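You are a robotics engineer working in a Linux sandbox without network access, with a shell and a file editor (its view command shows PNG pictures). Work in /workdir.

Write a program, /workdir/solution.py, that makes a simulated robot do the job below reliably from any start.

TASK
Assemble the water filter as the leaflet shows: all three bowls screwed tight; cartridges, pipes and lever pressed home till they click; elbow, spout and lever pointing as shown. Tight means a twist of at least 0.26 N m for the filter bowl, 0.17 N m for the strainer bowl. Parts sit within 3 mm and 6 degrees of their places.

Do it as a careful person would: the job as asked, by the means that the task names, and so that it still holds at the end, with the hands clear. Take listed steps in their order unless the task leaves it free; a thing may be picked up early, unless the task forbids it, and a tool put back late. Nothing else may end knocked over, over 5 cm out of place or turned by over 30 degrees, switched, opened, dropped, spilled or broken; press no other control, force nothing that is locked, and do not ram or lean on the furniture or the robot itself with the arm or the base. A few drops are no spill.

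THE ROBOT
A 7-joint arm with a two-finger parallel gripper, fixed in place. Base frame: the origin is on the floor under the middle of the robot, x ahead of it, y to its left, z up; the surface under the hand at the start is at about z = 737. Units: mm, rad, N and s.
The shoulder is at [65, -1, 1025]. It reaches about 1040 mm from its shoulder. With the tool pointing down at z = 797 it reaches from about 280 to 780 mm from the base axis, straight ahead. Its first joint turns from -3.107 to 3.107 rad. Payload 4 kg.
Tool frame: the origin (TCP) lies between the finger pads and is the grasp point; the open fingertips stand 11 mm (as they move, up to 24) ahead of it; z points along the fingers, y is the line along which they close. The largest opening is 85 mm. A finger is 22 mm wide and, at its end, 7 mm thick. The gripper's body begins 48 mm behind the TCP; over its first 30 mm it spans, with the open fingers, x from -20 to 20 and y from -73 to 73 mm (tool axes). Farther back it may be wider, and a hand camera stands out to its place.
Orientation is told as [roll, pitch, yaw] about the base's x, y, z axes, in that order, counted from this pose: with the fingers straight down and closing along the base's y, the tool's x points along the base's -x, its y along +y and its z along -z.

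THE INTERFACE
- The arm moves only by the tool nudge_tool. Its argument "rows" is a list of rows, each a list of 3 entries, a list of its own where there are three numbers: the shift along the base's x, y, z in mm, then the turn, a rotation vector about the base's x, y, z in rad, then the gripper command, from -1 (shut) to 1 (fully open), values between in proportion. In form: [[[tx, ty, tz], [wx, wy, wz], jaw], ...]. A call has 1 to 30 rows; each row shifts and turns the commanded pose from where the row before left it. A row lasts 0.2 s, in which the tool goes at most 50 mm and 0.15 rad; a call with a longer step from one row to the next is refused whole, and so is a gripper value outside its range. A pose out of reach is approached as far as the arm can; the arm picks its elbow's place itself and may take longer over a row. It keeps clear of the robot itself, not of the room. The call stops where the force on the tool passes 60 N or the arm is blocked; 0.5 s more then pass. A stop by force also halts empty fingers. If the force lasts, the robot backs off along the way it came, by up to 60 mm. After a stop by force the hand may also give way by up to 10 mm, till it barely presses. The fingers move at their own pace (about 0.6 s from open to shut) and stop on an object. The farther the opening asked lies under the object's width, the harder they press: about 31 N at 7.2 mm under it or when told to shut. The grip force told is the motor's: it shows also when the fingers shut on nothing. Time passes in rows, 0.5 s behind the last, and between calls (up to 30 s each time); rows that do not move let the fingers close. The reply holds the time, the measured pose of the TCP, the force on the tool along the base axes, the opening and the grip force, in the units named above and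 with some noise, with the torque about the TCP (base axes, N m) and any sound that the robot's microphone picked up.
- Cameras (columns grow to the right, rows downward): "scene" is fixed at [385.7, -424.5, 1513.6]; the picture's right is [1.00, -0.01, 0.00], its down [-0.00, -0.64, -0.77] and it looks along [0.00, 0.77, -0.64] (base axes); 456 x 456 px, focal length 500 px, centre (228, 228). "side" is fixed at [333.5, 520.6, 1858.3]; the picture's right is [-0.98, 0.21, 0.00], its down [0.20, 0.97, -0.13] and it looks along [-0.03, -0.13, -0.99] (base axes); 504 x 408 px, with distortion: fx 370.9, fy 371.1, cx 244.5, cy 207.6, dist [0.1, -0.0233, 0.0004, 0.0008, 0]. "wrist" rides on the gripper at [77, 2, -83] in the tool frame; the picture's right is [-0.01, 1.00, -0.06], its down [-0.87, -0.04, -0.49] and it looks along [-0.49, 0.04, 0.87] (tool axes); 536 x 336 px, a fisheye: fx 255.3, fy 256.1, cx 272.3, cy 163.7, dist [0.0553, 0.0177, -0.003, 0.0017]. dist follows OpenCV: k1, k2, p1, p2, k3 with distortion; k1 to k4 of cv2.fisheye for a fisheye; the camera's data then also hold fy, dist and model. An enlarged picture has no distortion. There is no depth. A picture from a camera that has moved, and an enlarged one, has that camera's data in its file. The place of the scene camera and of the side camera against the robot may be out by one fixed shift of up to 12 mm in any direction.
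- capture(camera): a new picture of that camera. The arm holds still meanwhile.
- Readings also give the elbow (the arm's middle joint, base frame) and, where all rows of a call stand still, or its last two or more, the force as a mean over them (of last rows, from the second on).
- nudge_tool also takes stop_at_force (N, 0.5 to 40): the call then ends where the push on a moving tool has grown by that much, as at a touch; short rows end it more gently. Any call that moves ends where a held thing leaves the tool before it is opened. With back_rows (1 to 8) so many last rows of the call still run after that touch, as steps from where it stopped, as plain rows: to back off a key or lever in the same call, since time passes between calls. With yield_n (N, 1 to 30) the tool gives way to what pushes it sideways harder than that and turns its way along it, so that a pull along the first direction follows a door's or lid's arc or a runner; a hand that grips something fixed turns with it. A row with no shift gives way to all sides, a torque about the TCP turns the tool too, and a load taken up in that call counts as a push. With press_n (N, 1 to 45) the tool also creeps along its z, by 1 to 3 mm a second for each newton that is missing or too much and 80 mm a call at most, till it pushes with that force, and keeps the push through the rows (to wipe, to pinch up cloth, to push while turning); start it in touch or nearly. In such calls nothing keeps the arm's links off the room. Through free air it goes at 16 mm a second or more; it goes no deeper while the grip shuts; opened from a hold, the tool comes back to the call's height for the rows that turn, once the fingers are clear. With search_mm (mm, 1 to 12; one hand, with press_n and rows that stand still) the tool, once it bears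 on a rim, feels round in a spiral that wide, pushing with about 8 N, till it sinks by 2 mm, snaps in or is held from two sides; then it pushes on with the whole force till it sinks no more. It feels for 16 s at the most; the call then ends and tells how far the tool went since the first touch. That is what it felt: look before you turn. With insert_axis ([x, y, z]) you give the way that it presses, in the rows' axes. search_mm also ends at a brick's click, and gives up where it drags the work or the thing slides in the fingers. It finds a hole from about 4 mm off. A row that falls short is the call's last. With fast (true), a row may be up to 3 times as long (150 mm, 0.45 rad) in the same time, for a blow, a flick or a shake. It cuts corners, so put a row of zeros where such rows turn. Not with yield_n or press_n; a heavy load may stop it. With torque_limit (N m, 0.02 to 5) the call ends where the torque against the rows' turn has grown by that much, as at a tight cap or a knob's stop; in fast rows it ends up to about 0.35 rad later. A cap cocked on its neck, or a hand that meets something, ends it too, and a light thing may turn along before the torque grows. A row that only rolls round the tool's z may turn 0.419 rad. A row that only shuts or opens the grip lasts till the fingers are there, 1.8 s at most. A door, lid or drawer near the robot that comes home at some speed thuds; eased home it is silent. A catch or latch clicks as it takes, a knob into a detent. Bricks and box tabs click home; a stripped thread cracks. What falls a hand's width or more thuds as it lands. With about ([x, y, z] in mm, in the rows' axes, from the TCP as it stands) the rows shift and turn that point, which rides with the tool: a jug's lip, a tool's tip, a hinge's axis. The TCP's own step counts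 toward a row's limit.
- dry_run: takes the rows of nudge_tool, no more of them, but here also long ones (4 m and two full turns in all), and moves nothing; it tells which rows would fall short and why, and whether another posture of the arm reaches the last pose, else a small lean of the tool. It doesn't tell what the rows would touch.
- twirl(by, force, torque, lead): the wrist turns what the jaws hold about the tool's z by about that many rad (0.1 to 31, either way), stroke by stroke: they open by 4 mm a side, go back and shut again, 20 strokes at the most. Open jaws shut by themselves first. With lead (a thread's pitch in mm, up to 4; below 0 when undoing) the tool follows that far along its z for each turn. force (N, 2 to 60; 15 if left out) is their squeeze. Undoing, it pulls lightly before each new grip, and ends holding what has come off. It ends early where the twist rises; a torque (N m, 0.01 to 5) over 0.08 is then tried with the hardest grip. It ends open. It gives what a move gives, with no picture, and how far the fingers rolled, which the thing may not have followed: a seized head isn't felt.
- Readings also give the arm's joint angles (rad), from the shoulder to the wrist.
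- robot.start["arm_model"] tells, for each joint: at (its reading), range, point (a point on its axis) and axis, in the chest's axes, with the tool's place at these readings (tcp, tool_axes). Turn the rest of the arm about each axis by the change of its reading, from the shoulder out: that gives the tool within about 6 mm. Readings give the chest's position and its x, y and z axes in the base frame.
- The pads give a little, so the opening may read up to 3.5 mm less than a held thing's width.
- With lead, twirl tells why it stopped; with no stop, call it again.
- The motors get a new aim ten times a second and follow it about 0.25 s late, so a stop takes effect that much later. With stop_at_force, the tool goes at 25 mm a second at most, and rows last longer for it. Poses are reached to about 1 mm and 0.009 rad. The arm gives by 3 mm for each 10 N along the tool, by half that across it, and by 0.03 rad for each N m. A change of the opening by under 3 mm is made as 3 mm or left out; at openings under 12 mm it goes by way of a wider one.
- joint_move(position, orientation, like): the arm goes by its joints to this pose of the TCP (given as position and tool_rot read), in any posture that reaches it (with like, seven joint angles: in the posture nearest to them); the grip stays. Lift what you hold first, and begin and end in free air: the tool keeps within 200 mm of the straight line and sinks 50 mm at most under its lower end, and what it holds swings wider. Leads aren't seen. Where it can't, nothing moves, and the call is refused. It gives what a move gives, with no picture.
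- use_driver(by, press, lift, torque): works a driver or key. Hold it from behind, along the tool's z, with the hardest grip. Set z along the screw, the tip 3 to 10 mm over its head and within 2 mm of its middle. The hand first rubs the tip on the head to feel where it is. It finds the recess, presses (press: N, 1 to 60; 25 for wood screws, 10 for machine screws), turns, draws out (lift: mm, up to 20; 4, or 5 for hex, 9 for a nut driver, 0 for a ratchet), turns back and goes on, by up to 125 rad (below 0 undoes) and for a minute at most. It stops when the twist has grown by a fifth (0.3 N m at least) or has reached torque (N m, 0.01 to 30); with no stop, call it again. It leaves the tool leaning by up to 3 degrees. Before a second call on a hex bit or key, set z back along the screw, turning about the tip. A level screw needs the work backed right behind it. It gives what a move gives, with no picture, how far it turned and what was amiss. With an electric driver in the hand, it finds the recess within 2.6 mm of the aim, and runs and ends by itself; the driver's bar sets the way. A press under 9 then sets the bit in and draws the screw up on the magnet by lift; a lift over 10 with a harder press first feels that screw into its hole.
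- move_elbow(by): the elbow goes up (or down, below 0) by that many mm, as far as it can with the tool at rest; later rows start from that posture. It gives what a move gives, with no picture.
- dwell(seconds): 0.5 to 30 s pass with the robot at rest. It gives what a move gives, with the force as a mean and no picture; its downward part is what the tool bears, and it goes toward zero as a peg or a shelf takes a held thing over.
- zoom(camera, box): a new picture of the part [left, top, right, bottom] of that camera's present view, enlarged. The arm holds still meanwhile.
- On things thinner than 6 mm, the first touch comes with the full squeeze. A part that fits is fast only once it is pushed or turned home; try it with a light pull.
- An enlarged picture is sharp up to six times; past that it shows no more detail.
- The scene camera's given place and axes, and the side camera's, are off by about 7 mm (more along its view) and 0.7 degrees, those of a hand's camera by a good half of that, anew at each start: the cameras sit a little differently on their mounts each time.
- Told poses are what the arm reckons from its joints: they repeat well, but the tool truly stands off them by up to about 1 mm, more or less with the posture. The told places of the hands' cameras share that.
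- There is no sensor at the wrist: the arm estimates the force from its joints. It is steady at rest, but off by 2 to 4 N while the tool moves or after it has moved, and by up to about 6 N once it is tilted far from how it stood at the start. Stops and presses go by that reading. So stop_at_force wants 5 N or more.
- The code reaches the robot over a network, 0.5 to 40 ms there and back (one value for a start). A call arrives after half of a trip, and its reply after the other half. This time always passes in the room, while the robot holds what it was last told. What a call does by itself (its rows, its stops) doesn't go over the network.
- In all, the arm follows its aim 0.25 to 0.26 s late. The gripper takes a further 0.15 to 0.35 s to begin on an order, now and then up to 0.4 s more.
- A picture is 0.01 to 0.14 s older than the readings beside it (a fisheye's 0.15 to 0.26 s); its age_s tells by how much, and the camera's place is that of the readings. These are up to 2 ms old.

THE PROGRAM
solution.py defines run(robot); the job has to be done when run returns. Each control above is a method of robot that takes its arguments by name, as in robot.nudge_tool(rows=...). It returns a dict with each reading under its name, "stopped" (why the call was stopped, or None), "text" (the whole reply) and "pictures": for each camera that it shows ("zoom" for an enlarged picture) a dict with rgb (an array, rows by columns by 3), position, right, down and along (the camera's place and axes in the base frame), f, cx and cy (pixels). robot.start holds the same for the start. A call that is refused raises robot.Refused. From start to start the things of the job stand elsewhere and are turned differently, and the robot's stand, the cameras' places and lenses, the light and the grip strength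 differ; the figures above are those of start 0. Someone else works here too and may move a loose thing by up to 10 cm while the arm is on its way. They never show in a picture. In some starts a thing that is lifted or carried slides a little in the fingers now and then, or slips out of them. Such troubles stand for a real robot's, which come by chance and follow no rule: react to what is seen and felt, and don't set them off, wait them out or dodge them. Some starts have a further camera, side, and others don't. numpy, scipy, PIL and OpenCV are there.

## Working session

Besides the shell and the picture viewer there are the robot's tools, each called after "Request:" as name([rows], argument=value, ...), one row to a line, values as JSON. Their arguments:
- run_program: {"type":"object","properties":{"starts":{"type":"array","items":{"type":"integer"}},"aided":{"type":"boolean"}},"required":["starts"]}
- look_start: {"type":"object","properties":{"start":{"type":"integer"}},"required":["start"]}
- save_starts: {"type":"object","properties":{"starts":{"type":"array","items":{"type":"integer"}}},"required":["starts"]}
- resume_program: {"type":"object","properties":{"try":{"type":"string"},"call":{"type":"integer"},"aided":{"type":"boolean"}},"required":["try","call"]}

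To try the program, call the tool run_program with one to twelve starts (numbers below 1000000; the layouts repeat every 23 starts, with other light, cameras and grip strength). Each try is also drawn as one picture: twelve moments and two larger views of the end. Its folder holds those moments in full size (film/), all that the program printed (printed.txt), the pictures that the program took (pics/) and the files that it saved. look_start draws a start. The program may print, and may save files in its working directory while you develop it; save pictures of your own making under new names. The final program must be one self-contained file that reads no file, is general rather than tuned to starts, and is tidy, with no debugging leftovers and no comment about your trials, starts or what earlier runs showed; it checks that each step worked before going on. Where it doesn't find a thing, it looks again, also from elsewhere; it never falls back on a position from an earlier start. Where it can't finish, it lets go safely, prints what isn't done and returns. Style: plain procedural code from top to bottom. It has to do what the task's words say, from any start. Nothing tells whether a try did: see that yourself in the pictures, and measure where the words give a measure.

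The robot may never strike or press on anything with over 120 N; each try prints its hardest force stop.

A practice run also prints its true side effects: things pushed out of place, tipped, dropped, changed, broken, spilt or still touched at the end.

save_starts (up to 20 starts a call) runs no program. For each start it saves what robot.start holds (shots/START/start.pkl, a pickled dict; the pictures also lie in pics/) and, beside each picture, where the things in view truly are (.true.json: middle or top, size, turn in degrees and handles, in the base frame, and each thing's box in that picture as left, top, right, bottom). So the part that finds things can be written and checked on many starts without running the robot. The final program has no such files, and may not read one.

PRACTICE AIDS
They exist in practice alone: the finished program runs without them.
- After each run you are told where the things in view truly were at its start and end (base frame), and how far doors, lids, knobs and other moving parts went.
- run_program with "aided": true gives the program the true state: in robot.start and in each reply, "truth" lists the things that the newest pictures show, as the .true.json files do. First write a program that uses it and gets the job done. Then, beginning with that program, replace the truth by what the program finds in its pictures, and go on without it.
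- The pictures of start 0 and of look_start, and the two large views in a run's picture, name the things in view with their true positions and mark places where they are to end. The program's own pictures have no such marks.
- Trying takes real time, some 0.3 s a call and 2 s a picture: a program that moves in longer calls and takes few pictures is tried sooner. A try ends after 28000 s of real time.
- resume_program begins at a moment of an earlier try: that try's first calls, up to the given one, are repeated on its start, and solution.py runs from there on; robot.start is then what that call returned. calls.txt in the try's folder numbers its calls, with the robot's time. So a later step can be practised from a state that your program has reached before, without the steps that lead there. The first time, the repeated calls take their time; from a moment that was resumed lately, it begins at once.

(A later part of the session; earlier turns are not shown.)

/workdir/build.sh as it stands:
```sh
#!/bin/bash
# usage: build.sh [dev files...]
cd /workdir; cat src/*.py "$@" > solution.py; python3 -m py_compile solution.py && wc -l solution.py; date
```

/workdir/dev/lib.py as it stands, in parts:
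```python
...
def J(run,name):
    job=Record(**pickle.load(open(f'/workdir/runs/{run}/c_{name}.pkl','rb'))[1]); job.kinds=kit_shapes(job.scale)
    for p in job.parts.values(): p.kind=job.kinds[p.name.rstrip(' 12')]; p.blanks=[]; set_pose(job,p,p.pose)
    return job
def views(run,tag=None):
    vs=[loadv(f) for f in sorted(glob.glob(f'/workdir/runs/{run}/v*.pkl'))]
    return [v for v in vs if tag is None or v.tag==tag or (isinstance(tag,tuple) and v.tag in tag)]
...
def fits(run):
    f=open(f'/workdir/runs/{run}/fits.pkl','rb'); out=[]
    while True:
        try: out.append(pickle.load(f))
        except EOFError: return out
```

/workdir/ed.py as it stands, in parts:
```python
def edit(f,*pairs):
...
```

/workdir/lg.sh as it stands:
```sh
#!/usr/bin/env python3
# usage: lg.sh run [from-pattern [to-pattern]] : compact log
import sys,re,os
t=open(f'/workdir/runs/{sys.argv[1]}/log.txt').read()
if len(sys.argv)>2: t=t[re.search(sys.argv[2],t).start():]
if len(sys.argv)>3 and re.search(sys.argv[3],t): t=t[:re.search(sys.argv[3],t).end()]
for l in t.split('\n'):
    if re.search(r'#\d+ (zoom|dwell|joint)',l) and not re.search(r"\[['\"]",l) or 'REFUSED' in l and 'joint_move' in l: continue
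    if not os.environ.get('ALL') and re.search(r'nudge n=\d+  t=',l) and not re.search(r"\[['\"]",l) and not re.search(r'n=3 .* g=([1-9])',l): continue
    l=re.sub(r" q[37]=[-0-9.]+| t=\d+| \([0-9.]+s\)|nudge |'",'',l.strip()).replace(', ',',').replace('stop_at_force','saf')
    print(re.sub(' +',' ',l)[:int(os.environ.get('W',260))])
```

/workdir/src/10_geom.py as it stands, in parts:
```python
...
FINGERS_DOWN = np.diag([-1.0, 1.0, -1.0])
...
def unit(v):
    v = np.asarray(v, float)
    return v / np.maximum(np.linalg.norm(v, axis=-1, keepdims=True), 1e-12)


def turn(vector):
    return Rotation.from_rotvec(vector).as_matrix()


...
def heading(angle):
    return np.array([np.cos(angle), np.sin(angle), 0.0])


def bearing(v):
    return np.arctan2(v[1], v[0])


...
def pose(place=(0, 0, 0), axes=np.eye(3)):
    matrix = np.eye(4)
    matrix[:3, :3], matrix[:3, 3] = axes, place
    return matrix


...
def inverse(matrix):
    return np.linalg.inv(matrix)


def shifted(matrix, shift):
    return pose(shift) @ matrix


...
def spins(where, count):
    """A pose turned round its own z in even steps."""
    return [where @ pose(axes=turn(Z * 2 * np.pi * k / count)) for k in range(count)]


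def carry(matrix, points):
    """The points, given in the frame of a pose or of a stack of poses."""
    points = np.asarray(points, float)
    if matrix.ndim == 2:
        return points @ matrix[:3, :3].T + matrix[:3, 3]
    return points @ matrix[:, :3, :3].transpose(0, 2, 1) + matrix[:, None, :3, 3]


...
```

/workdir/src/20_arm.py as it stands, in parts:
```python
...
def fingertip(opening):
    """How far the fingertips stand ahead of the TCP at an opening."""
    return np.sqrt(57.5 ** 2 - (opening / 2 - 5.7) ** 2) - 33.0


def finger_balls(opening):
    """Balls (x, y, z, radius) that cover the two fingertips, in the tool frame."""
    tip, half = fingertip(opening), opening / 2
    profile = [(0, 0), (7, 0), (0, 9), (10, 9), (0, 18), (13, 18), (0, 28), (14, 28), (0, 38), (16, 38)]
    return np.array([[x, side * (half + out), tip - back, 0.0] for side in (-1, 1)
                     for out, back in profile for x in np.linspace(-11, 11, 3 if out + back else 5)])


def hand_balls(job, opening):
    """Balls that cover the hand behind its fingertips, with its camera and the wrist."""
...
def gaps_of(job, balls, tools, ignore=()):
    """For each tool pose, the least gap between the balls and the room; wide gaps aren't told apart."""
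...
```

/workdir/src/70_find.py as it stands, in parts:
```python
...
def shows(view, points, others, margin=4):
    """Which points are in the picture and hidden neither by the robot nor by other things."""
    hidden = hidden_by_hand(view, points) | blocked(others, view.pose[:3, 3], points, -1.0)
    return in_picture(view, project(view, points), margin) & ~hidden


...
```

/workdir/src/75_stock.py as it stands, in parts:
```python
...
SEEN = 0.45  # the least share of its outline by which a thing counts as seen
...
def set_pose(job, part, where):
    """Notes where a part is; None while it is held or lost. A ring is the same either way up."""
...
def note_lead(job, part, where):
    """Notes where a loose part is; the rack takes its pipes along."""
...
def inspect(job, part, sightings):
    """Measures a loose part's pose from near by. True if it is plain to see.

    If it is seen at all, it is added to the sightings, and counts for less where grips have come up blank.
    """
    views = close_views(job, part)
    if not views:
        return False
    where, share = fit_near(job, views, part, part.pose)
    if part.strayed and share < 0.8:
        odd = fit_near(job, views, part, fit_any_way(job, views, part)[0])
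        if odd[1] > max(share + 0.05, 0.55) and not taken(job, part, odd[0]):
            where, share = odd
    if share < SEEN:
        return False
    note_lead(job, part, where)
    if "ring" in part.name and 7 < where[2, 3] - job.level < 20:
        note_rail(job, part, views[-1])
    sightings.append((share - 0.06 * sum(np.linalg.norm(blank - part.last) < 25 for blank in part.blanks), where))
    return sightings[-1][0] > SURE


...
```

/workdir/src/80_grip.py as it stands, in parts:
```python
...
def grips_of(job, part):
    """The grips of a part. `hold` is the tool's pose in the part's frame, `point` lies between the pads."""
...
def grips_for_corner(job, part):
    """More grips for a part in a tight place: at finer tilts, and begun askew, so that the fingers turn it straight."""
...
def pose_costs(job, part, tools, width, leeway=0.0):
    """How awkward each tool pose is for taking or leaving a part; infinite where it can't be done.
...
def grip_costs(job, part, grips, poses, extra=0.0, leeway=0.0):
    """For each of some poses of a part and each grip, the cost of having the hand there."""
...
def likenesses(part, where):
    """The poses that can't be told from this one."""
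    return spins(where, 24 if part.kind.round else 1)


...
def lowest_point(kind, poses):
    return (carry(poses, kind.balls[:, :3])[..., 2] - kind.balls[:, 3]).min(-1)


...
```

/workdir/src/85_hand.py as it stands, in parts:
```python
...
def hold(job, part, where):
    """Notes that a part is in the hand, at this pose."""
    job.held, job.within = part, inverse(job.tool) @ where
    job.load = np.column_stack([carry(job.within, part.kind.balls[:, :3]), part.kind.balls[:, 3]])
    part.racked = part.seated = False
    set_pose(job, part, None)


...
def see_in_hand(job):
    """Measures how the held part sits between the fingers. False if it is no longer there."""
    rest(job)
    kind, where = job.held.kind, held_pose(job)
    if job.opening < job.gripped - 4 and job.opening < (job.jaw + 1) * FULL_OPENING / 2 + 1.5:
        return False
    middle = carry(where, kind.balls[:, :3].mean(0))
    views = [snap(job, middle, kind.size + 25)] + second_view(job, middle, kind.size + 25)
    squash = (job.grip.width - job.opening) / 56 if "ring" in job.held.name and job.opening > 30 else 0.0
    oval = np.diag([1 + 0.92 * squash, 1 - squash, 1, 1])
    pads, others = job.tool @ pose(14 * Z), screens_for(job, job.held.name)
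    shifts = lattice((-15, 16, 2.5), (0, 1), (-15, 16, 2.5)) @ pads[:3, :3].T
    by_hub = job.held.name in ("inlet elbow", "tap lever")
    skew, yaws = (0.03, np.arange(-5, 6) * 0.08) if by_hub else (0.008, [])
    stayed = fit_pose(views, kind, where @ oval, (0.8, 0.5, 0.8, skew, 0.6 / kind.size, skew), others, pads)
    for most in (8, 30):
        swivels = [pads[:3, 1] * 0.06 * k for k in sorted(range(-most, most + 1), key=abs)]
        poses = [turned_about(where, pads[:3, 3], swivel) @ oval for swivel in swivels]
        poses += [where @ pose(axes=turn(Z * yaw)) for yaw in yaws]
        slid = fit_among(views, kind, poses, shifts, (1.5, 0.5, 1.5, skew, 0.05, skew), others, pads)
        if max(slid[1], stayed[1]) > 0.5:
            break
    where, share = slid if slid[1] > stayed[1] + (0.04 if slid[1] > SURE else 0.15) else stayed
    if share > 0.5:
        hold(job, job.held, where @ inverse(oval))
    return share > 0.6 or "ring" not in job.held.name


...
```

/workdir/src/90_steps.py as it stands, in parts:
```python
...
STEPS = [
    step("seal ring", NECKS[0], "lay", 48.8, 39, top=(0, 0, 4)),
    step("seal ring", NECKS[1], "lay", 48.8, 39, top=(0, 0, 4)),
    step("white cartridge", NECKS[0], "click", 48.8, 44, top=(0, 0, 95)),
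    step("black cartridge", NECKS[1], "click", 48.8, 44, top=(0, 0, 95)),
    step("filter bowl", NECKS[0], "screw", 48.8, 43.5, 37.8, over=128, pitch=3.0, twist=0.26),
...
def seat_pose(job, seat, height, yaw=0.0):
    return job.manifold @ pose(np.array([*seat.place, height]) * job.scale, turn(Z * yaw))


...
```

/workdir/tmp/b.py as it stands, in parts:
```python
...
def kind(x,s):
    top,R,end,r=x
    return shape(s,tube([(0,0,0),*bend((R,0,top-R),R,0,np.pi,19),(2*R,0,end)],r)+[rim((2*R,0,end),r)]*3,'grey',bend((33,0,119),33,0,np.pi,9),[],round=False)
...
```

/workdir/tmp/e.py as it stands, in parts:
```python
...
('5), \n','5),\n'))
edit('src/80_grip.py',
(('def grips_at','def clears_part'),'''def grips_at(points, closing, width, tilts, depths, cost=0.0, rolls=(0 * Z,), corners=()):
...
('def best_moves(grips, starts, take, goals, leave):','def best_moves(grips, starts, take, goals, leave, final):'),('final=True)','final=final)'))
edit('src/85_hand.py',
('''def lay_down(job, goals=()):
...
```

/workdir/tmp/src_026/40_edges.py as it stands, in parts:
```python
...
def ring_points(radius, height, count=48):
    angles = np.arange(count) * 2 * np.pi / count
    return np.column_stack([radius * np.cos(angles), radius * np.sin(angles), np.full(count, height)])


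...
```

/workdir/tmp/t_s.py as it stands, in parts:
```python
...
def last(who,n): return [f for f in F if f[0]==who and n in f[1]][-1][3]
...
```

```bash
cd /workdir && cat src/10_geom.py | sed -n 1,146p | grep -vE '^\s*$' | head -130; sed -n 60,73p src/20_arm.py; sed -n 96,265p src/20_arm.py
```

```text
"""Assembles the water filter in the order of its leaflet.
Units are mm, rad and N. A pose is a 4 x 4 matrix. Sizes of the kit are given for
a kit of scale 1; the scale of the kit at hand is measured on its manifold.
"""
from types import SimpleNamespace as Record
import cv2
import numpy as np
from scipy import ndimage
from scipy.optimize import least_squares
from scipy.sparse.csgraph import dijkstra
from scipy.spatial.transform import Rotation
X, Y, Z = np.eye(3)
FINGERS_DOWN = np.diag([-1.0, 1.0, -1.0])
FULL_OPENING = 85.0
ROOM = 22.0  # the gap that the hand keeps on its way
# ---------------------------------------------------------------- geometry
def unit(v):
    v = np.asarray(v, float)
    return v / np.maximum(np.linalg.norm(v, axis=-1, keepdims=True), 1e-12)
def turn(vector):
    return Rotation.from_rotvec(vector).as_matrix()
def turn_vector(matrix):
    return Rotation.from_matrix(matrix).as_rotvec()
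def heading(angle):
    return np.array([np.cos(angle), np.sin(angle), 0.0])
def bearing(v):
    return np.arctan2(v[1], v[0])
def wrap(angle):
    return (angle + np.pi) % (2 * np.pi) - np.pi
def angle_between(a, b):
    return np.arccos(np.clip(unit(a) @ unit(b), -1, 1))
def lattice(*ranges):
    """All combinations of the values of some ranges, one to a row."""
    values = [np.arange(*limits, dtype=float) for limits in ranges]
    return np.stack(np.meshgrid(*values, indexing="ij"), -1).reshape(-1, len(ranges))
def pose(place=(0, 0, 0), axes=np.eye(3)):
    matrix = np.eye(4)
    matrix[:3, :3], matrix[:3, 3] = axes, place
    return matrix
def frame(z, x):
    """Axes with the given z, and with x as near to the given one as may be."""
    z = unit(z)
    y = unit(np.cross(z, x))
    return np.column_stack([np.cross(y, z), y, z])
def inverse(matrix):
    return np.linalg.inv(matrix)
def shifted(matrix, shift):
    return pose(shift) @ matrix
def turned_about(matrix, point, vector):
    return pose(point, turn(vector)) @ pose(-np.asarray(point)) @ matrix
def spins(where, count):
    """A pose turned round its own z in even steps."""
    return [where @ pose(axes=turn(Z * 2 * np.pi * k / count)) for k in range(count)]
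def carry(matrix, points):
    """The points, given in the frame of a pose or of a stack of poses."""
    points = np.asarray(points, float)
    if matrix.ndim == 2:
        return points @ matrix[:3, :3].T + matrix[:3, 3]
    return points @ matrix[:, :3, :3].transpose(0, 2, 1) + matrix[:, None, :3, 3]
def difference(start, end):
    """The shift and the turn that lead from one pose to another."""
    return end[:3, 3] - start[:3, 3], turn_vector(end[:3, :3] @ start[:3, :3].T)
def straight_way(start, end, step=40.0, turn_step=0.13):
    shift, vector = difference(start, end)
    count = int(max(np.linalg.norm(shift) / step, np.linalg.norm(vector) / turn_step)) + 1
    return np.array([pose(start[:3, 3] + shift * k / count, turn(vector * k / count) @ start[:3, :3])
                     for k in range(1, count + 1)])
def box(where, low, high):
    low, high = np.asarray(low, float), np.asarray(high, float)
    return Record(round=False, into=inverse(where @ pose((low + high) / 2)), half=(high - low) / 2)
def cylinder(start, end, radius):
    start, end = np.asarray(start, float), np.asarray(end, float)
    axis = end - start
    axes = frame(axis, np.eye(3)[np.argmin(np.abs(axis))])
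    return Record(round=True, into=inverse(pose((start + end) / 2, axes)),
                  half=np.array([radius, np.linalg.norm(axis) / 2]))
def distance_to(solid, points):
    """Signed distance of points from a box or a cylinder."""
    local = carry(solid.into, points)
    if solid.round:
        local = np.stack([np.hypot(local[..., 0], local[..., 1]), local[..., 2]], -1)
    over = np.abs(local) - solid.half
    return np.linalg.norm(np.maximum(over, 0), axis=-1) + np.minimum(over.max(-1), 0)
def blocked(solids, eye, points, swell=0.0):
    """Whether any of the solids, swollen by some mm, stands between the eye and each point."""
    hit = np.zeros(points.shape[:-1], bool)
    for solid in solids:
        start, half = carry(solid.into, eye), solid.half + swell
        ray = carry(solid.into, points) - start + 1e-7
        if solid.round:
            a, b = (ray[..., :2] ** 2).sum(-1), ray[..., :2] @ start[:2]
            root = np.sqrt(np.maximum(b * b - a * (start[:2] @ start[:2] - half[0] ** 2), 0))
            ends = [np.stack([(side * root - b) / a, (side * half[1] - start[2]) / ray[..., 2]], -1)
                    for side in (-1, 1)]
        else:
            ends = [(side * half - start) / ray for side in (-1, 1)]
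        hit |= np.maximum(np.minimum(*ends).max(-1), 0) < np.minimum(np.maximum(*ends).min(-1), 1)
    return hit
    joints[:, 4] = np.arctan2(rest[:, 1, 2], rest[:, 0, 2])
    joints[:, 5] = np.arccos(np.clip(rest[:, 2, 2], -1, 1))
    joints[:, 6] = np.arctan2(rest[:, 2, 1], -rest[:, 2, 0]) * np.sign(arm.axes[6] @ arm.axes[4])
    slack = np.minimum(joints - arm.range[:, 0], arm.range[:, 1] - joints).min(1)
    slack = np.min([slack, joints[:, 5] - 0.2, joints[:, 3] - 0.2, 2.3 - joints[:, 0],
                    (np.linalg.norm(wrist[:, :2] - MAST, axis=1) - 92) / 150], 0)
    return joints, np.where(np.linalg.norm(wrist - reached, axis=1) < 0.5, slack, -1.0)


def fingertip(opening):
    """How far the fingertips stand ahead of the TCP at an opening."""
    return np.sqrt(57.5 ** 2 - (opening / 2 - 5.7) ** 2) - 33.0


# ---------------------------------------------------------------- moving the arm

def gaps_of(job, balls, tools, ignore=()):
    """For each tool pose, the least gap between the balls and the room; wide gaps aren't told apart."""
    middle = balls[:, :3].mean(0)
    reach = (np.linalg.norm(balls[:, :3] - middle, axis=1) + balls[:, 3]).max()
    points, middles = carry(tools, balls[:, :3]), carry(tools, [middle])[:, 0]
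    gaps = np.full(len(tools), 2 * ROOM)
    for name, solids in job.solids.items():
        for solid in [] if name in ignore else solids:
            near = distance_to(solid, middles) - reach < gaps
            if near.any():
                gaps[near] = np.minimum(gaps[near], (distance_to(solid, points[near]) - balls[:, 3]).min(1))
    return gaps


def forearm_gaps(job, joints):
    link = chain(job.arm.axes, job.arm.points, joints[:, :4])[3]
    balls = np.column_stack([np.linspace(job.arm.points[3], job.arm.wrist, 6), np.full(6, 60.0)])
    return gaps_of(job, balls, link)


def travel_gaps(job, joints):
    balls = np.vstack([finger_balls(job.opening), hand_balls(job, job.opening), job.load])
    return np.minimum(gaps_of(job, balls, tool_at(job.arm, joints)), forearm_gaps(job, joints))


def note(job, reply, aim=None, braced=False):
    """Keeps the readings of a reply, and the commanded pose, from which the next rows count.

    That pose is drawn toward the measured one, so that small misses are made up for; but not while the hand is
    `braced` against something, where that would build up a force.
    """
    job.reply = reply
    job.tool = pose(reply["position"], Rotation.from_euler("xyz", reply["tool_rot"]).as_matrix() @ FINGERS_DOWN)
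    job.opening = float(np.clip(reply["width"], 0, FULL_OPENING))
    job.force = np.array(reply.get("mean force", reply["wrist_force"]))
    job.joints = np.array(reply["joint angles"])
    job.clicks += sum(line.startswith("heard") and "snap" in line for line in reply["text"].splitlines())
    job.aim = job.tool
    if aim is not None and not reply["stopped"]:
        shift, vector = difference(job.tool, aim)
        if braced:
            job.aim = aim
        elif np.linalg.norm(shift) < 2:
            job.aim = pose(job.tool[:3, 3] + 0.7 * shift, turn(0.7 * vector) @ job.tool[:3, :3])
    return reply


def follow(job, way, braced=False, **options):
    """Leads the tool through a list of poses. False if it was stopped."""
    for first in range(0, len(way), 28):
        rows, last = [], job.aim
        for aim in way[first:first + 28]:
            for step in straight_way(last, aim, 49.0, 0.148):
                shift, vector = difference(last, step)
                rows.append([shift.round(3).tolist(), vector.round(5).tolist(), job.jaw])
                last = step
        if note(job, job.robot.nudge_tool(rows=rows[:30], **options), last, braced)["stopped"]:
            return False
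    return True


def glide(job, target, step=25.0, **options):
    return follow(job, straight_way(job.tool, target, step), **options)


def joint_way(start, end):
    return np.linspace(start, end, int(np.abs((end - start) / [0.02, 0.02, 0.05, 0.025, 0.04, 0.04, 0.08]).max()) + 2)


def stations(job, joints, scattered):
    """Joint angles above some given ones and nearer to the robot, by which a way may lead."""
    tool = tool_at(job.arm, joints[None])[0]
    inward = -unit((tool[:3, 3] - job.arm.points[0]) * [1, 1, 0])
    poses = [shifted(tool, Z * up + inward * back) for up, back in ((50, 0), (120, 0), (60, 90), (160, 110))]
    for up in np.linspace(10, 220, scattered):
        shift, vector = job.chance.normal(size=(2, 3)) * (up + 30)
        poses.append(shifted(turned_about(tool, tool[:3, 3], vector / 900), Z * up + shift / 7 + inward * up / 5))
    for reach, height in ((450, 260), (400, 420)):
        place = job.arm.points[0] * [1, 1, 0] - inward * reach + Z * (job.level + height)
        poses.append(pose(place, frame(-Z, tool[:3, 0])))
    nodes = joints_for(job.arm, np.array(poses))[0]
    nodes[:-2] = joints + wrap(nodes[:-2] - joints)
    nodes = np.vstack([nodes, joints - np.outer([0.15, 0.35], np.eye(7)[1])])
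    nodes[:, [3, 5]] = np.maximum(nodes[:, [3, 5]], 0.28)
    return np.clip(nodes, job.arm.range[:, 0] + 0.07, job.arm.range[:, 1] - 0.07)


def plan_way(job, target):
    """The joint angles at the corners of a clear way to a tool pose, or None. A narrow way is the second choice."""
    (end,), (slack,) = joints_for(job.arm, target[None])
    if slack < 0 or travel_gaps(job, end[None])[0] < -2:
        return None
    for scattered, least in ((0, ROOM / 2), (40, 4.0)):
        nodes = np.vstack([job.joints, end, stations(job, job.joints, scattered), stations(job, end, scattered)])
        room = np.minimum(travel_gaps(job, nodes) - 2, ROOM)
        kept = (room >= least) | (np.arange(len(nodes)) < 2)
        way = shortest_way(job, nodes[kept], room[kept], least / 25)
        if way is not None:
            return way
    return None


def exposure(job, joints):
    """What it costs that a way carries the load high up, over the leaflet, or along the worktop's front edge."""
    if not job.held:
        return 0.0
    load = carry(tool_at(job.arm, joints), [job.load[:, :3].mean(0)])[:, 0]
    _, back, height = carry(inverse(job.worktop), load).T
    brink = np.clip(1 - (back - job.extent[0][1]) / (70 + height / 2), 0, 2)
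    leaflet = np.min([distance_to(solid, load - np.outer(height, Z)) for solid in job.screens], 0) < 30
    return (0.12 * brink + 0.06 * leaflet + height / 12000).sum()


def shortest_way(job, nodes, room, widening):
    """The nodes of the shortest way from the first to the second, with at least each node's room round it."""
    cost = np.abs((nodes[:, None] - nodes) * [1, 1, 0.4, 0.8, 0.5, 0.5, 0.3]).max(-1) + 0.05 + (ROOM - room) / ROOM
    clear = set()
    for _ in range(400):
        before = dijkstra(cost, indices=0, return_predecessors=True)[1]
        if before[1] < 0:
            break
        legs, node = [], 1
        while node:
            legs.insert(0, (before[node], node))
            node = before[node]
        if clear.issuperset(legs):
            return nodes[[b for _, b in legs]]
        a, b = next(leg for leg in legs if leg not in clear)
        way = joint_way(nodes[a], nodes[b])
        grown = widening * np.arange(len(way))
        if (travel_gaps(job, way) < np.minimum(np.minimum(room[a] + grown, room[b] + grown[::-1]), ROOM)).any():
            cost[a, b] = cost[b, a] = np.inf
        else:
            clear.add((a, b))
            cost[a, b] += exposure(job, way)
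    return None


def swing_to(job, joints):
    """Goes straight to some joint angles: by the joints, or where that is refused, piece by piece by rows."""
    tool = tool_at(job.arm, joints[None])[0]
    angles = Rotation.from_matrix(tool[:3, :3] @ FINGERS_DOWN).as_euler("xyz")
    way = tool_at(job.arm, joint_way(job.joints, joints))[:0:-2][::-1]
    for piece in np.array_split(way, min(len(way), 4)):
        try:
            note(job, job.robot.joint_move(position=tool[:3, 3].tolist(), orientation=angles.tolist(),
                                           like=joints.tolist()), tool)
            break
        except job.robot.Refused:
            if not follow(job, piece):
                break
    shift, vector = difference(job.tool, tool)
    return not job.reply["stopped"] and np.linalg.norm(shift) < 12 and np.linalg.norm(vector) < 0.06


def travel(job, target):
    """Takes the hand and its load to a pose through free air. False if it doesn't get there."""
    way = plan_way(job, target)
    if way is None and travel_gaps(job, job.joints[None])[0] < ROOM:
        glide(job, shifted(job.aim, Z * 45), stop_at_force=9)
        way = plan_way(job, target)
    return way is not None and all(swing_to(job, joints) for joints in way)


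def rest(job, seconds=0.5):
    note(job, job.robot.dwell(seconds=seconds), job.aim)
```

```bash
cd /workdir && ALL=1 W=230 ./lg.sh 027_start64 'checkpoint 3' 'STEP 3' 2>/dev/null | tail -32; cat resume.sh dev/full.py dev/drops.py
```

```text
fit reach_for v[190] q=0.87 d=[-0.4 0.2 0. ] rot=[0.0,-0.0,0.0]
#191 n=6 {saf: 9} p=[299.6,429.7,765.4] F=[-1.8,-1.9,0.7] M=[0.25,-0.36,-0.08] w=52.4 g=0.1 
#192 n=3 p=[299.6,429.7,765.3] F=[-1.75,-1.97,0.8] M=[0.22,-0.37,-0.07] w=30.8 g=28.4 
#193 n=7 {saf: 12} p=[299.9,429.7,825.8] F=[0.6,-0.6,-2.5] M=[-0.2,0.04,-0.28] w=30.8 g=28.6 
fit see_in_hand v[198,199] q=0.83 d=[ 0.3 -0. 0.4] rot=[0.0,0.01,0.0]
fit see_in_hand v[198,199] q=0.82 d=[ 0.3 -0. 0.5] rot=[0.0,0.01,0.0]
fit track_manifold v[200,201] q=0.70 d=[ 0.6 -0.6 -0. ] rot=[0.0,0.0,-0.0]
#202 n=2 {saf: 9} p=[498.2,190.4,819.6] F=[-1.2,1.9,1.8] M=[-0.37,-0.26,-0.03] w=30.8 g=28.4 
#203 n=1 {saf: 9} p=[497.7,190.6,814.3] F=[-0.8,1.9,0.8] M=[-0.23,-0.12,0.02] w=30.8 g=28.2 
#204 n=8 {saf: 7} p=[497.8,190.6,808.2] F=[-0.8,2.7,2.5] M=[-0.22,0.0,0.24] w=30.8 g=28.3 
> put_on_seat True foot [ 0.2 0.2 45.2] @204
#205 n=3 p=[497.8,190.5,808.1] F=[-0.77,2.78,2.51] M=[-0.21,0.01,0.24] w=30.8 g=28.1 
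#206 n=22 {saf: 40.0} p=[498.0,190.2,804.9] F=[-2.6,1.9,3.2] M=[-0.25,0.04,0.06] w=30.8 g=28.6 ["stopped in row 22: the force on the tool changed by as much as was asked; the commanded pose now lies on the rows line,as far along a
#207 n=1 p=[497.9,190.5,805.1] F=[-3.1,1.8,2.3] M=[-0.33,0.08,0.01] w=30.8 g=28.2 
> press False @207
#208 n=3 p=[499.1,190.9,803.8] F=[-1.39,2.53,0.6] M=[-0.27,0.09,-0.03] w=54.1 g=0.2 
#209 n=5 p=[499.5,191.3,864.5] F=[0.3,2.4,-1.5] M=[-0.14,0.21,0.13] w=54.1 g=0.0 
fit track_manifold v[219] q=0.80 d=[-0.8 0.1 -0. ] rot=[0.0,0.0,0.0]
fit examine v[214,217,218] q=0.84 d=[0.3 0.1 0.4] rot=[-0.0,0.0,-0.0]
> examine black cartridge True off [ 0.1 -0. ] foot 42.3 tilt 0.3 yaw -14.8 @219
#220 n=3 p=[511.6,148.1,944.7] F=[-1.53,0.58,-1.17] M=[-0.02,-0.04,-0.15] w=0.0 g=22.2 
#222 n=4 {saf: 9} p=[489.0,200.9,895.4] F=[-0.4,-0.9,1.1] M=[0.13,-0.02,0.06] w=0.0 g=22.5 
#223 n=3 p=[489.2,200.9,895.8] F=[-0.37,-0.91,1.08] M=[0.13,-0.02,0.06] w=0.0 g=22.2 
#224 n=22 {saf: 40.0} p=[488.4,200.7,882.7] F=[-1.2,-1.0,0.9] M=[0.09,-0.27,-0.11] w=0.0 g=22.1 [heard: snap,stopped in row 20: the force on the tool passed its limit at 60 N (the readings are from after the stop); the commanded p
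#225 n=1 p=[488.5,200.8,882.7] F=[-1.0,-0.7,0.5] M=[0.09,-0.27,-0.11] w=0.0 g=22.4 
> press True @225
#226 n=5 p=[488.7,200.3,943.9] F=[-0.4,-0.3,-2.3] M=[0.13,0.04,-0.14] w=0.0 g=22.3 
> push_from_above black cartridge True @226
fit track_manifold v[234] q=0.82 d=[-0.2 0.2 0. ] rot=[0.0,0.0,-0.0]
fit examine v[229,232,233] q=0.86 d=[ 0.1 -0.4 -8.9] rot=[0.0,0.0,-0.0]
> examine black cartridge True off [ 0.2 -0.3] foot 33.1 tilt 0.1 yaw -14.8 @234
STEP 3
#!/bin/bash
# usage: resume.sh run checkpoint devfiles... ; embeds the job state, prints the call number
cd /workdir; python3 - "$1" "$2" <<'P'
import os,sys,pickle,zlib,base64
b=open(f'runs/{sys.argv[1]}/c_{sys.argv[2]}.pkl','rb').read(); print('call',pickle.loads(b)[0])
open('tmp/state.py','w').write('STATE = %r\nCOUNT = %s\n'%(base64.b64encode(zlib.compress(b)),os.environ.get('N',12)))
P
shift; shift; ./build.sh dev/harness.py tmp/state.py "$@"
_begin, _do_step, _run = begin, do_step, run
def begin(robot): return _begin(Spy(robot))
def do_step(job, seat):
    k = [s is seat for s in STEPS].index(True); checkpoint(job, str(k)); m = job.manifold
    ok = _do_step(job, seat)
    d = difference(m, job.manifold)
    log('STEP', k, seat.kind, ok, 'manifold moved %.1f mm %.1f deg' % (np.linalg.norm(d[0]), np.degrees(d[1][2])))
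    for p in job.parts.values():
        if p.seated and seat.kind in p.name and np.linalg.norm(p.pose[:2, 3] - seat_pose(job, seat, 0)[:2, 3]) < 40: peek(job, p.name, p.last)
    return ok
if 'STATE' in globals():
    def run(robot):
        job = resumed(robot); k = sum(p.seated for p in job.parts.values())
        for seat in STEPS[k:k + COUNT]:
            if not do_step(job, seat): break
        stand_clear(job)
_swing, _ease = swing_to, ease_over
_R = np.random.default_rng(int(time.time() * 1000) % 100000); _DROPPED = set()
def swing_to(job, joints):
    far = np.linalg.norm((tool_at(job.arm, joints[None])[0] - job.tool)[:2, 3])
    if job.held and job.held.name not in _DROPPED and _R.random() < far / 250:
        _DROPPED.add(job.held.name)
        _swing(job, job.joints + (joints - job.joints) * _R.uniform(.1, .9))
        p = carry(held_pose(job), job.held.kind.middle); jaw = job.jaw
        log('DROP', job.held.name, 'at', (carry(inverse(job.manifold), p) / job.scale).round(0), 'from edge %.0f' % (carry(inverse(job.worktop), p)[1] - job.extent[0][1]))
        set_jaws(job, job.opening + 12); set_jaws(job, (jaw + 1) * FULL_OPENING / 2); rest(job, 3); peek(job, job.held.name)
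        return False
    return _swing(job, joints)
def ease_over(job, seat, yaw):
    e = _R.choice([-1.0, 1.0]); m = job.manifold; log('OFFSET', e)
    job.manifold = shifted(m, job.tool[:3, 1] * e * 0.8); _ease(job, seat, yaw); job.manifold = m
def run(robot):
    job = begin(robot); take_stock(job, learn_room(job))
    for seat in STEPS:
        do_step(job, seat)
    checkpoint(job, 'end'); stand_clear(job)
```

```bash
cd /workdir && sed -n 180,235p src/50_room.py; cat > dev/t_stuck.py <<'EOF'
exec(open('dev/lib.py').read())
rng=np.random.default_rng(int(sys.argv[1])); out=[]
runs=[os.path.basename(d) for d in sorted(glob.glob('runs/02[57]_*')) if os.path.exists(d+'/c_11.pkl')]
t0=time.time()
while time.time()-t0<520:
    run=rng.choice(runs); k=int(rng.integers(12)); job=J(run,k); seat=STEPS[k]
    part=[p for p in job.parts.values() if seat.kind in p.name and not p.seated][0]; kind=part.kind
    a=rng.uniform(0,1); p=part.last*a+(1-a)*seat_pose(job,seat,0)[:3,3]+rng.normal(0,50,3); p[2]=job.level
    lies=[l for l in kind.rests if lowest_point(kind,l)<2]
    if kind.round and 'ring' not in part.name: lies=lies[:1]
    if 'ring' in part.name: lies=[kind.rests[1]]
    w=pose(p,turn(Z*rng.uniform(0,6.3)))@lies[rng.integers(len(lies))]
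    gap=lambda w: gaps_of(job,np.vstack([kind.balls,kind.flanks[:,[0,1,2,6]][4:-4]]) if hasattr(kind,'radius') else kind.balls,w[None],('table',part.name))[0]
    if gap(w)<0: continue
    d=unit(np.cross(Z,w[:3,2])) if hasattr(kind,'radius') else heading(rng.uniform(0,6.3))
    for _ in range(int(rng.uniform(0,300 if hasattr(kind,'radius') else 40))):
        if gap(shifted(w,d))<0: break
        w=shifted(w,d)
    q=carry(inverse(job.worktop),carry(w,kind.middle))
    if q[1]<job.extent[0][1]: print(run,k,'floor'); continue
    part.racked=False; set_pose(job,part,w)
    grips,starts=grips_of(job,part),likenesses(part,w); c=grip_costs(job,part,grips,starts).min(); lw=-1
    if np.isinf(c):
        more=grips_for_corner(job,part)
        for lw in (0,3,7):
            c=grip_costs(job,part,[g.askew for g in more],starts,0.,lw).min() if more else np.inf
            if np.isfinite(c): break
    near=min((n for n in job.solids if n not in('table',part.name)),key=lambda n:gaps_of(job,kind.balls,w[None],set(job.solids)-{n})[0])
    print(run,k,part.name,'gap %.0f'%gap(w),near,'leeway',lw,'cost %.1f'%c,flush=True); out.append((run,k,part.name,w,lw,c,near))
    pickle.dump(out,open(f'tmp/stuck{sys.argv[1]}.pkl','wb'))
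EOF
export OMP_NUM_THREADS=1; python dev/t_stuck.py 1 > tmp/s1.txt 2>&1 & python dev/t_stuck.py 2 > tmp/s2.txt 2>&1; wait; cat tmp/s1.txt tmp/s2.txt | wc -l; cat tmp/s[12].txt | grep -c floor; cat tmp/s[12].txt | grep -vE "leeway -1|floor" | sort -k3,4 | cut -c1-110 | head -90
```

```text
def set_leaflet(job, face, width, spare):
    job.solids["leaflet"] = [box(face, [-0.505 * width - spare, -20, -0.7 * width],
                                 [0.505 * width + spare, 0.73 * width + spare, spare])]
    foot = pose(face[:3, 3], frame(Z, face[:3, 0]))
    job.screens = [box(face, [-0.505 * width, 0, -3], [0.505 * width, 0.73 * width, 0]),
                   box(foot, [-0.505 * width, 0, 0], [0.505 * width, 0.46 * width, 3])]


def face_worktop(job):
    """Takes the worktop to lie round the manifold, till it is measured."""
    away = np.sign(job.manifold[:3, 1] @ job.manifold[:3, 3])
    job.worktop = pose(job.manifold[:3, 3], frame(Z, job.manifold[:3, 0] * away))
    job.extent = np.array([[-470.0, -170.0], [470.0, 280.0]])


def overview(job, lean=0.0):
    """Pictures that cover the worktop."""
    places = [(-340, 330), (-340, 100), (0, 40), (340, 100), (340, 330)]
    views = [look_at(job, on_worktop(job, *place), 215, 400, Z - lean * job.worktop[:3, 1]) for place in places]
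    return [view for view in views if view]


def learn_room(job):
    """Measures the manifold, the worktop and the leaflet. Gives pictures of the worktop, or None."""
    glide(job, shifted(job.tool, Z * max(job.level + 350 - job.tool[2, 3], 1)), stop_at_force=20)
    job.solids["unseen"] = [box(np.eye(4), (-2000, -2000, 0), (2000, 2000, job.level + 290))]
    if not find_manifold(job):
        return None
    face_worktop(job)
    set_leaflet(job, job.worktop @ pose(80 * Y, turn(X * (np.pi / 2 - LEAFLET_LEAN))), 440, 20)
    job.solids["unseen"] = [box(job.worktop, (-2000, -2000, -100), (2000, 2000, 60))] + [
        box(job.worktop @ pose(X * side * 700), (-490, -200, 0), (490, 400, 175)) for side in (-1, 1)]
    job.solids["wall"] = [box(job.worktop, (-2000, 300, 0), (2000, 900, 2000))]
    if not measure_manifold(job):
        return None
    face_worktop(job)
    job.solids["wall"] = [box(job.worktop, (-2000, 220, 0), (2000, 900, 2000))]
    views = overview(job)
    job.worktop, job.extent = find_worktop(job, views)
    view = look_at(job, on_worktop(job, 0, 330, 125), 300, 450, Z - 0.6 * job.worktop[:3, 1])
    if not view:
        return None
    set_leaflet(job, *find_leaflet(job, view), 2)
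    (left, front), (right, back) = job.extent
    lean = pose(Y * (back - 300), turn(X * (np.pi / 2 - LEAFLET_LEAN)))
    job.solids["table"] = [box(job.worktop, (-2000, -2000, -100), (2000, 2000, 0))]
    job.solids["wall"] = [box(job.worktop, (-2000, back, 0), (2000, 900, 2000))]
    job.solids["next leaflets"] = [box(job.worktop @ lean, (right + 28, 0, -300), (right + 600, 330, 0)),
                                   box(job.worktop @ lean, (left - 600, 0, -300), (left - 150, 330, 0))]
    job.clutter = [box(job.worktop, (left - 600, front - 100, 0), (left - 28, back, 58)),
                   box(job.worktop, (right + 25, front - 300, 0), (right + 600, back, 33))]
    return views


782
69
025_start31 3 black cartridge gap 0 next leaflets leeway 3 cost 6.8
025_start41 3 black cartridge gap 1 manifold leeway 3 cost 4.5
027_start60 3 black cartridge gap 1 next leaflets leeway 3 cost 11.9
027_start67 3 black cartridge gap 1 wall leeway 3 cost 3.4
025_start34 4 filter bowl 1 gap 1 filter bowl 2 leeway 0 cost 3.6
025_start35 5 filter bowl 2 gap 1 wall leeway 7 cost inf
025_start40 5 filter bowl 2 gap 0 wall leeway 3 cost 6.9
025_start43 4 filter bowl 1 gap 1 leaflet leeway 3 cost 6.6
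027_start59 5 filter bowl 2 gap 1 wall leeway 7 cost 13.2
027_start62 4 filter bowl 1 gap 0 wall leeway 0 cost 3.4
027_start62 4 filter bowl 1 gap 1 filter bowl 2 leeway 7 cost 10.2
025_start43 9 inlet elbow gap 23 leaflet leeway 3 cost 5.3
027_start59 9 inlet elbow gap 26 leaflet leeway 0 cost 2.0
027_start59 9 inlet elbow gap 7 leaflet leeway 7 cost 18.2
027_start70 9 inlet elbow gap 11 leaflet leeway 3 cost 5.3
025_start37 0 seal ring 1 gap 44 leaflet leeway 0 cost 2.4
025_start41 1 seal ring 2 gap 34 manifold leeway 0 cost 2.5
027_start60 1 seal ring 2 gap 42 manifold leeway 0 cost 2.4
025_start36 7 strainer bowl gap 0 wall leeway 7 cost inf
025_start39 7 strainer bowl gap 15 wall leeway 7 cost 6.3
027_start62 7 strainer bowl gap 1 leaflet leeway 7 cost inf
027_start63 7 strainer bowl gap 0 manifold leeway 3 cost 3.3
025_start33 6 strainer gauze gap 0 manifold leeway 3 cost 3.7
025_start39 6 strainer gauze gap 0 manifold leeway 0 cost 2.7
025_start41 6 strainer gauze gap 1 next leaflets leeway 3 cost 8.3
027_start62 6 strainer gauze gap 1 pipe rack leeway 3 cost 3.1
027_start68 6 strainer gauze gap 0 manifold leeway 3 cost 4.3
025_start34 10 tap lever gap 1 pipe rack leeway 7 cost 35.7
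025_start34 10 tap lever gap 27 pipe rack leeway 7 cost inf
027_start60 10 tap lever gap 0 manifold leeway 3 cost 5.0
025_start43 2 white cartridge gap 0 wall leeway 3 cost 3.3
027_start58 2 white cartridge gap 0 manifold leeway 0 cost 2.0
```

```bash
cd /workdir && cp -r src tmp/src_027 && cat ed.py && grep -n "def ring_points" -A4 src/*.py && python - <<'EOF'
exec(open('ed.py').read())
edit('src/75_stock.py',
('''    if share < SEEN:
        return False
    note_lead(job, part, where)
''','''    twins = [other for other in job.parts.values() if other.seated and other.kind.size == part.kind.size]
    if share < SEEN or any(np.linalg.norm(twin.last - carry(where, part.kind.middle)) < 15 for twin in twins):
        return False
    note_lead(job, part, where)
'''),
('''    """Measures a loose part's pose from near by. True if it is plain to see.
''','''    """Measures a loose part's pose from near by. True if it is plain to see, and is not its twin on the manifold.
'''))
edit('src/85_hand.py',
('''    if share > 0.5:
        hold(job, job.held, where @ inverse(oval))
''','''    if share > 0.5:
        hold(job, job.held, where @ inverse(oval))
    job.yaw_known = not by_hub or share > 0.5 and shows(views[0], carry(where, kind.spots[-3:]), others).all()
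'''))
s=open('src/80_grip.py').read()
s=s.rstrip('\n')+'''


def plan_shove(job, part, count=4000):
    """The first and the last pose of a level push, by the shut fingertips, that gives a part more room; or None."""
    ways, chance, elsewhere = ring_points(1, 0, 36), job.chance, set(job.solids) - {part.name}
    room = np.array([gaps_of(job, part.kind.balls, np.array([shifted(part.pose, way * far) for way in ways]),
                             ("table", part.name)) for far in (0, 20, 45, 70)])
    inland = carry(inverse(job.worktop), part.last + 170 * ways)[:, 1] > job.extent[0][1]
    usable = np.flatnonzero(inland & (room.min(0) > room[0] - 3))
    if not len(usable):
        return None
    some, tools = chance.choice(usable, count), np.tile(np.eye(4), (count, 1, 1))
    tools[:, :3, :3] = turn(chance.normal(size=(count, 3)) * [0.4, 0.4, 0]) @ FINGERS_DOWN
    tools[:, :3, :3] = tools[:, :3, :3] @ turn(np.outer(chance.uniform(-np.pi, np.pi, count), Z))
    tools[:, :3, 3] = chance.choice(carry(part.pose, part.kind.balls[:, :3]), count)
    tools[:, 2, 3] = max(part.last[2] - 8, job.level + 4)
    tools, balls = tools @ pose(-fingertip(0) * Z), np.vstack([finger_balls(0), hand_balls(job, 0)])
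    for _ in range(25):
        near = gaps_of(job, finger_balls(0), tools, elsewhere) < 4
        tools[near, :3, 3] -= 2 * ways[some[near]]
    touching, ends = tools.copy(), tools.copy()
    touching[:, :3, 3] += 4 * ways[some]
    ends[:, :3, 3] += 75 * ways[some]
    gaps = gaps_of(job, balls, tools, elsewhere)
    square = (gaps - gaps_of(job, finger_balls(0), touching, elsewhere)) / 4
    costs = np.where((square > 0.8) & (gaps > 3), -2 * square - room[-1, some] / 10, np.inf)
    costs += np.abs(np.cross(ways[some], carry(tools, [fingertip(0) * Z])[:, 0] - part.last)[:, 2]) / 30
    for poses in (tools, ends):
        costs[np.isfinite(costs)] += pose_costs(job, part, poses[np.isfinite(costs)], 0)
    return None if np.isinf(costs.min()) else (tools[costs.argmin()], ends[costs.argmin()])

'''
open('src/80_grip.py','w').write(s)
EOF
tail -c 200 src/85_hand.py | cat -A | tail -4; cat build.sh
cat > dev/t_shove.py <<'EOF'
exec(open('dev/lib.py').read())
def show(job,part,tag):
    t=time.time(); r=plan_shove(job,part); W=inverse(job.worktop)
    if r is None: print(tag,'NONE %.1fs'%(time.time()-t)); return
    a,b=r; tip=carry(a,fingertip(0)*Z); way=unit((b-a)[:3,3]); P=inverse(part.pose)
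    print(tag,'tip rel',W[:3,:3]@(tip-part.last),'way',W[:3,:3]@way,'axis',W[:3,:3]@part.pose[:3,2],'z',W[:3,:3]@a[:3,2],'x',W[:3,:3]@a[:3,0],'%.1fs'%(time.time()-t))
job=J('027_start64',5); part=job.parts['filter bowl 2']
w=[f for f in fits('027_start64') if f[1][0]==379][0][3]; set_pose(job,part,w)
for k in range(3): show(job,part,'64')
job=J('027_start64',3); part=job.parts['black cartridge']
for n in ('filter bowl 1','filter bowl 2'): set_pose(job,job.parts[n],None)
set_pose(job,part,shifted(w,(job.worktop[:3,1]-Z)*11.4*job.scale))
for k in range(3): show(job,part,'64 cartridge')
for i in (1,2):
    for run,k,name,w,lw,c,near in pickle.load(open(f'tmp/stuck{i}.pkl','rb')):
        if c>10:
            job=J(run,k); part=job.parts[name]; set_pose(job,part,w); show(job,part,f'{run} {name} {near}')
EOF
OMP_NUM_THREADS=1 python dev/t_shove.py
```

```text
def edit(f,*pairs):
    s=open(f).read()
    for a,b in pairs:
        if isinstance(a,tuple):
            i=s.index(a[0]); j=s.index(a[1],i+1) if a[1] else len(s); s=s[:i]+b+s[j:]
        else:
            assert a in s,a; s=s.replace(a,b)
    open(f,'w').write(s)
src/40_edges.py:48:def ring_points(radius, height, count=48):
src/40_edges.py-49-    angles = np.arange(count) * 2 * np.pi / count
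src/40_edges.py-50-    return np.column_stack([radius * np.cos(angles), radius * np.sin(angles), np.full(count, height)])
src/40_edges.py-51-
src/40_edges.py-52-
    part.strayed = True$
    let_go(job)$
$
$
#!/bin/bash
# usage: build.sh [dev files...]
cd /workdir; cat src/*.py "$@" > solution.py; python3 -m py_compile solution.py && wc -l solution.py; date
64 tip rel [-67.48   1.86  -8.  ] way [ 0.78 -0.63  0.  ] axis [ 1.   -0.07 -0.01] z [ 0.19  0.63 -0.76] x [0.1  0.75 0.65] 1.7s
64 tip rel [-71.95   8.89  -8.  ] way [ 0.78 -0.63  0.  ] axis [ 1.   -0.07 -0.01] z [ 0.1   0.56 -0.82] x [0.55 0.66 0.52] 1.3s
64 tip rel [-66.89  -4.96  -8.  ] way [ 0.78 -0.63  0.  ] axis [ 1.   -0.07 -0.01] z [ 0.17  0.68 -0.72] x [-0.    0.73  0.69] 1.6s
64 cartridge tip rel [ 61.23 -12.4   -8.  ] way [-1.   -0.02  0.  ] axis [ 1.   -0.07 -0.01] z [-0.12  0.36 -0.93] x [-0.5  -0.83 -0.25] 1.7s
64 cartridge NONE 2.1s
64 cartridge NONE 1.8s
027_start59 inlet elbow leaflet NONE 2.3s
027_start62 filter bowl 1 filter bowl 2 tip rel [-59.35 -40.61  -8.  ] way [0.21 0.98 0.  ] axis [-0.99  0.11  0.  ] z [ 0.13  0.08 -0.99] x [0.83 0.54 0.15] 1.2s
025_start34 tap lever pipe rack NONE 1.4s
025_start35 filter bowl 2 wall tip rel [-68.36 -10.73  -8.  ] way [ 0.88 -0.47  0.  ] axis [1. 0. 0.] z [ 0.08  0.82 -0.56] x [0.18 0.55 0.82] 1.3s
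027_start60 black cartridge next leaflets tip rel [ -3.85 -66.51  -8.  ] way [0.74 0.68 0.  ] axis [-0.23  0.97  0.  ] z [-0.45 -0.08 -0.89] x [ 0.89 -0.11 -0.44] 1.7s
027_start62 strainer bowl leaflet NONE 1.6s
025_start36 strainer bowl wall NONE 1.5s
025_start34 tap lever pipe rack NONE 1.7s
027_start59 filter bowl 2 wall NONE 1.2s
```

```bash
cd /workdir && python - <<'EOF'
exec(open('ed.py').read())
edit('src/80_grip.py',(('def plan_shove',None),'''def plan_shove(job, part):
    """The poses of a level push, square or aslant, by which the shut fingertips give a part more room; or None."""
    leans = [turn(side * lean) @ FINGERS_DOWN for side in ring_points(1, 0, 8) for lean in (0.1, 0.4, 0.7)]
    hands = np.array([spun @ pose(-fingertip(0) * Z) for axes in leans for spun in spins(pose(axes=axes), 12)])
    balls, elsewhere, plans = np.vstack([finger_balls(0), hand_balls(job, 0)]), set(job.solids) - {part.name}, []
    for side in bearing(part.pose[:3, 2]) + np.arange(4) * np.pi / 2:
        starts = pose([*part.last[:2], max(part.last[2] - 6, job.level + 4)], turn(Z * side)) @ hands
        for _ in range(60):
            starts[gaps_of(job, balls, starts, elsewhere) < 5, :3, 3] -= 2 * heading(side)
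        touches, first = shifted(starts, 7 * heading(side)), pose_costs(job, part, starts, 0)
        for slant in (0, -0.3, 0.3, -0.6, 0.6):
            way = 60 * heading(side + slant)
            path = np.array([shifted(part.pose, way * far) for far in np.linspace(0, 1, 4)])
            room = gaps_of(job, part.kind.balls, path, ("table", part.name))
            if room.min() > room[0] - 3 and carry(inverse(job.worktop), part.last + 3 * way)[1] > job.extent[0][1]:
                costs = first + pose_costs(job, part, shifted(touches, way), 0) + abs(slant) - room[-1] / 5
                k = costs.argmin()
                plans.append(Record(cost=costs[k], poses=(starts[k], touches[k], shifted(touches[k], way))))
    return min((plan for plan in plans if np.isfinite(plan.cost)), key=lambda plan: plan.cost, default=None)

'''))
EOF
sed -i 's/a,b=r; tip=carry(a,fingertip(0)\*Z); way=unit((b-a)\[:3,3\])/a,m,b=r.poses; tip=carry(a,fingertip(0)*Z); way=unit((b-m)[:3,3])/' dev/t_shove.py; OMP_NUM_THREADS=1 python dev/t_shove.py; tail -c 100 tmp/src_027/80_grip.py | cat -A | tail -3
```

```text
64 tip rel [-71.81   5.24  -6.  ] way [ 0.78 -0.62  0.  ] axis [ 1.   -0.07 -0.01] z [ 0.05  0.64 -0.76] x [-0.06 -0.76 -0.64] 2.5s
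64 tip rel [-71.81   5.24  -6.  ] way [ 0.78 -0.62  0.  ] axis [ 1.   -0.07 -0.01] z [ 0.05  0.64 -0.76] x [-0.06 -0.76 -0.64] 2.7s
64 tip rel [-71.81   5.24  -6.  ] way [ 0.78 -0.62  0.  ] axis [ 1.   -0.07 -0.01] z [ 0.05  0.64 -0.76] x [-0.06 -0.76 -0.64] 2.6s
64 cartridge tip rel [-63.83   4.66  -6.  ] way [ 0.78 -0.62  0.  ] axis [ 1.   -0.07 -0.01] z [ 0.05  0.64 -0.76] x [-0.06 -0.76 -0.64] 3.2s
64 cartridge tip rel [-63.83   4.66  -6.  ] way [ 0.78 -0.62  0.  ] axis [ 1.   -0.07 -0.01] z [ 0.05  0.64 -0.76] x [-0.06 -0.76 -0.64] 3.2s
64 cartridge tip rel [-63.83   4.66  -6.  ] way [ 0.78 -0.62  0.  ] axis [ 1.   -0.07 -0.01] z [ 0.05  0.64 -0.76] x [-0.06 -0.76 -0.64] 3.3s
027_start59 inlet elbow leaflet NONE 5.1s
027_start62 filter bowl 1 filter bowl 2 NONE 2.9s
025_start34 tap lever pipe rack NONE 2.5s
025_start35 filter bowl 2 wall tip rel [116.     0.52  -6.  ] way [-0.82 -0.57  0.  ] axis [1. 0. 0.] z [ 0.45  0.46 -0.76] x [-0.34 -0.71 -0.62] 2.5s
027_start60 black cartridge next leaflets tip rel [ 14.54 -60.27  -6.  ] way [0.36 0.93 0.  ] axis [-0.23  0.97  0.  ] z [-0.33  0.2  -0.92] x [ 0.89 -0.24 -0.38] 3.2s
027_start62 strainer bowl leaflet NONE 2.6s
025_start36 strainer bowl wall NONE 2.2s
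025_start34 tap lever pipe rack NONE 2.8s
027_start59 filter bowl 2 wall NONE 2.3s
ke, [None], np.zeros((1, len(grips))), False)$
    return sorted(moves, key=lambda move: move.cost)$
$
```

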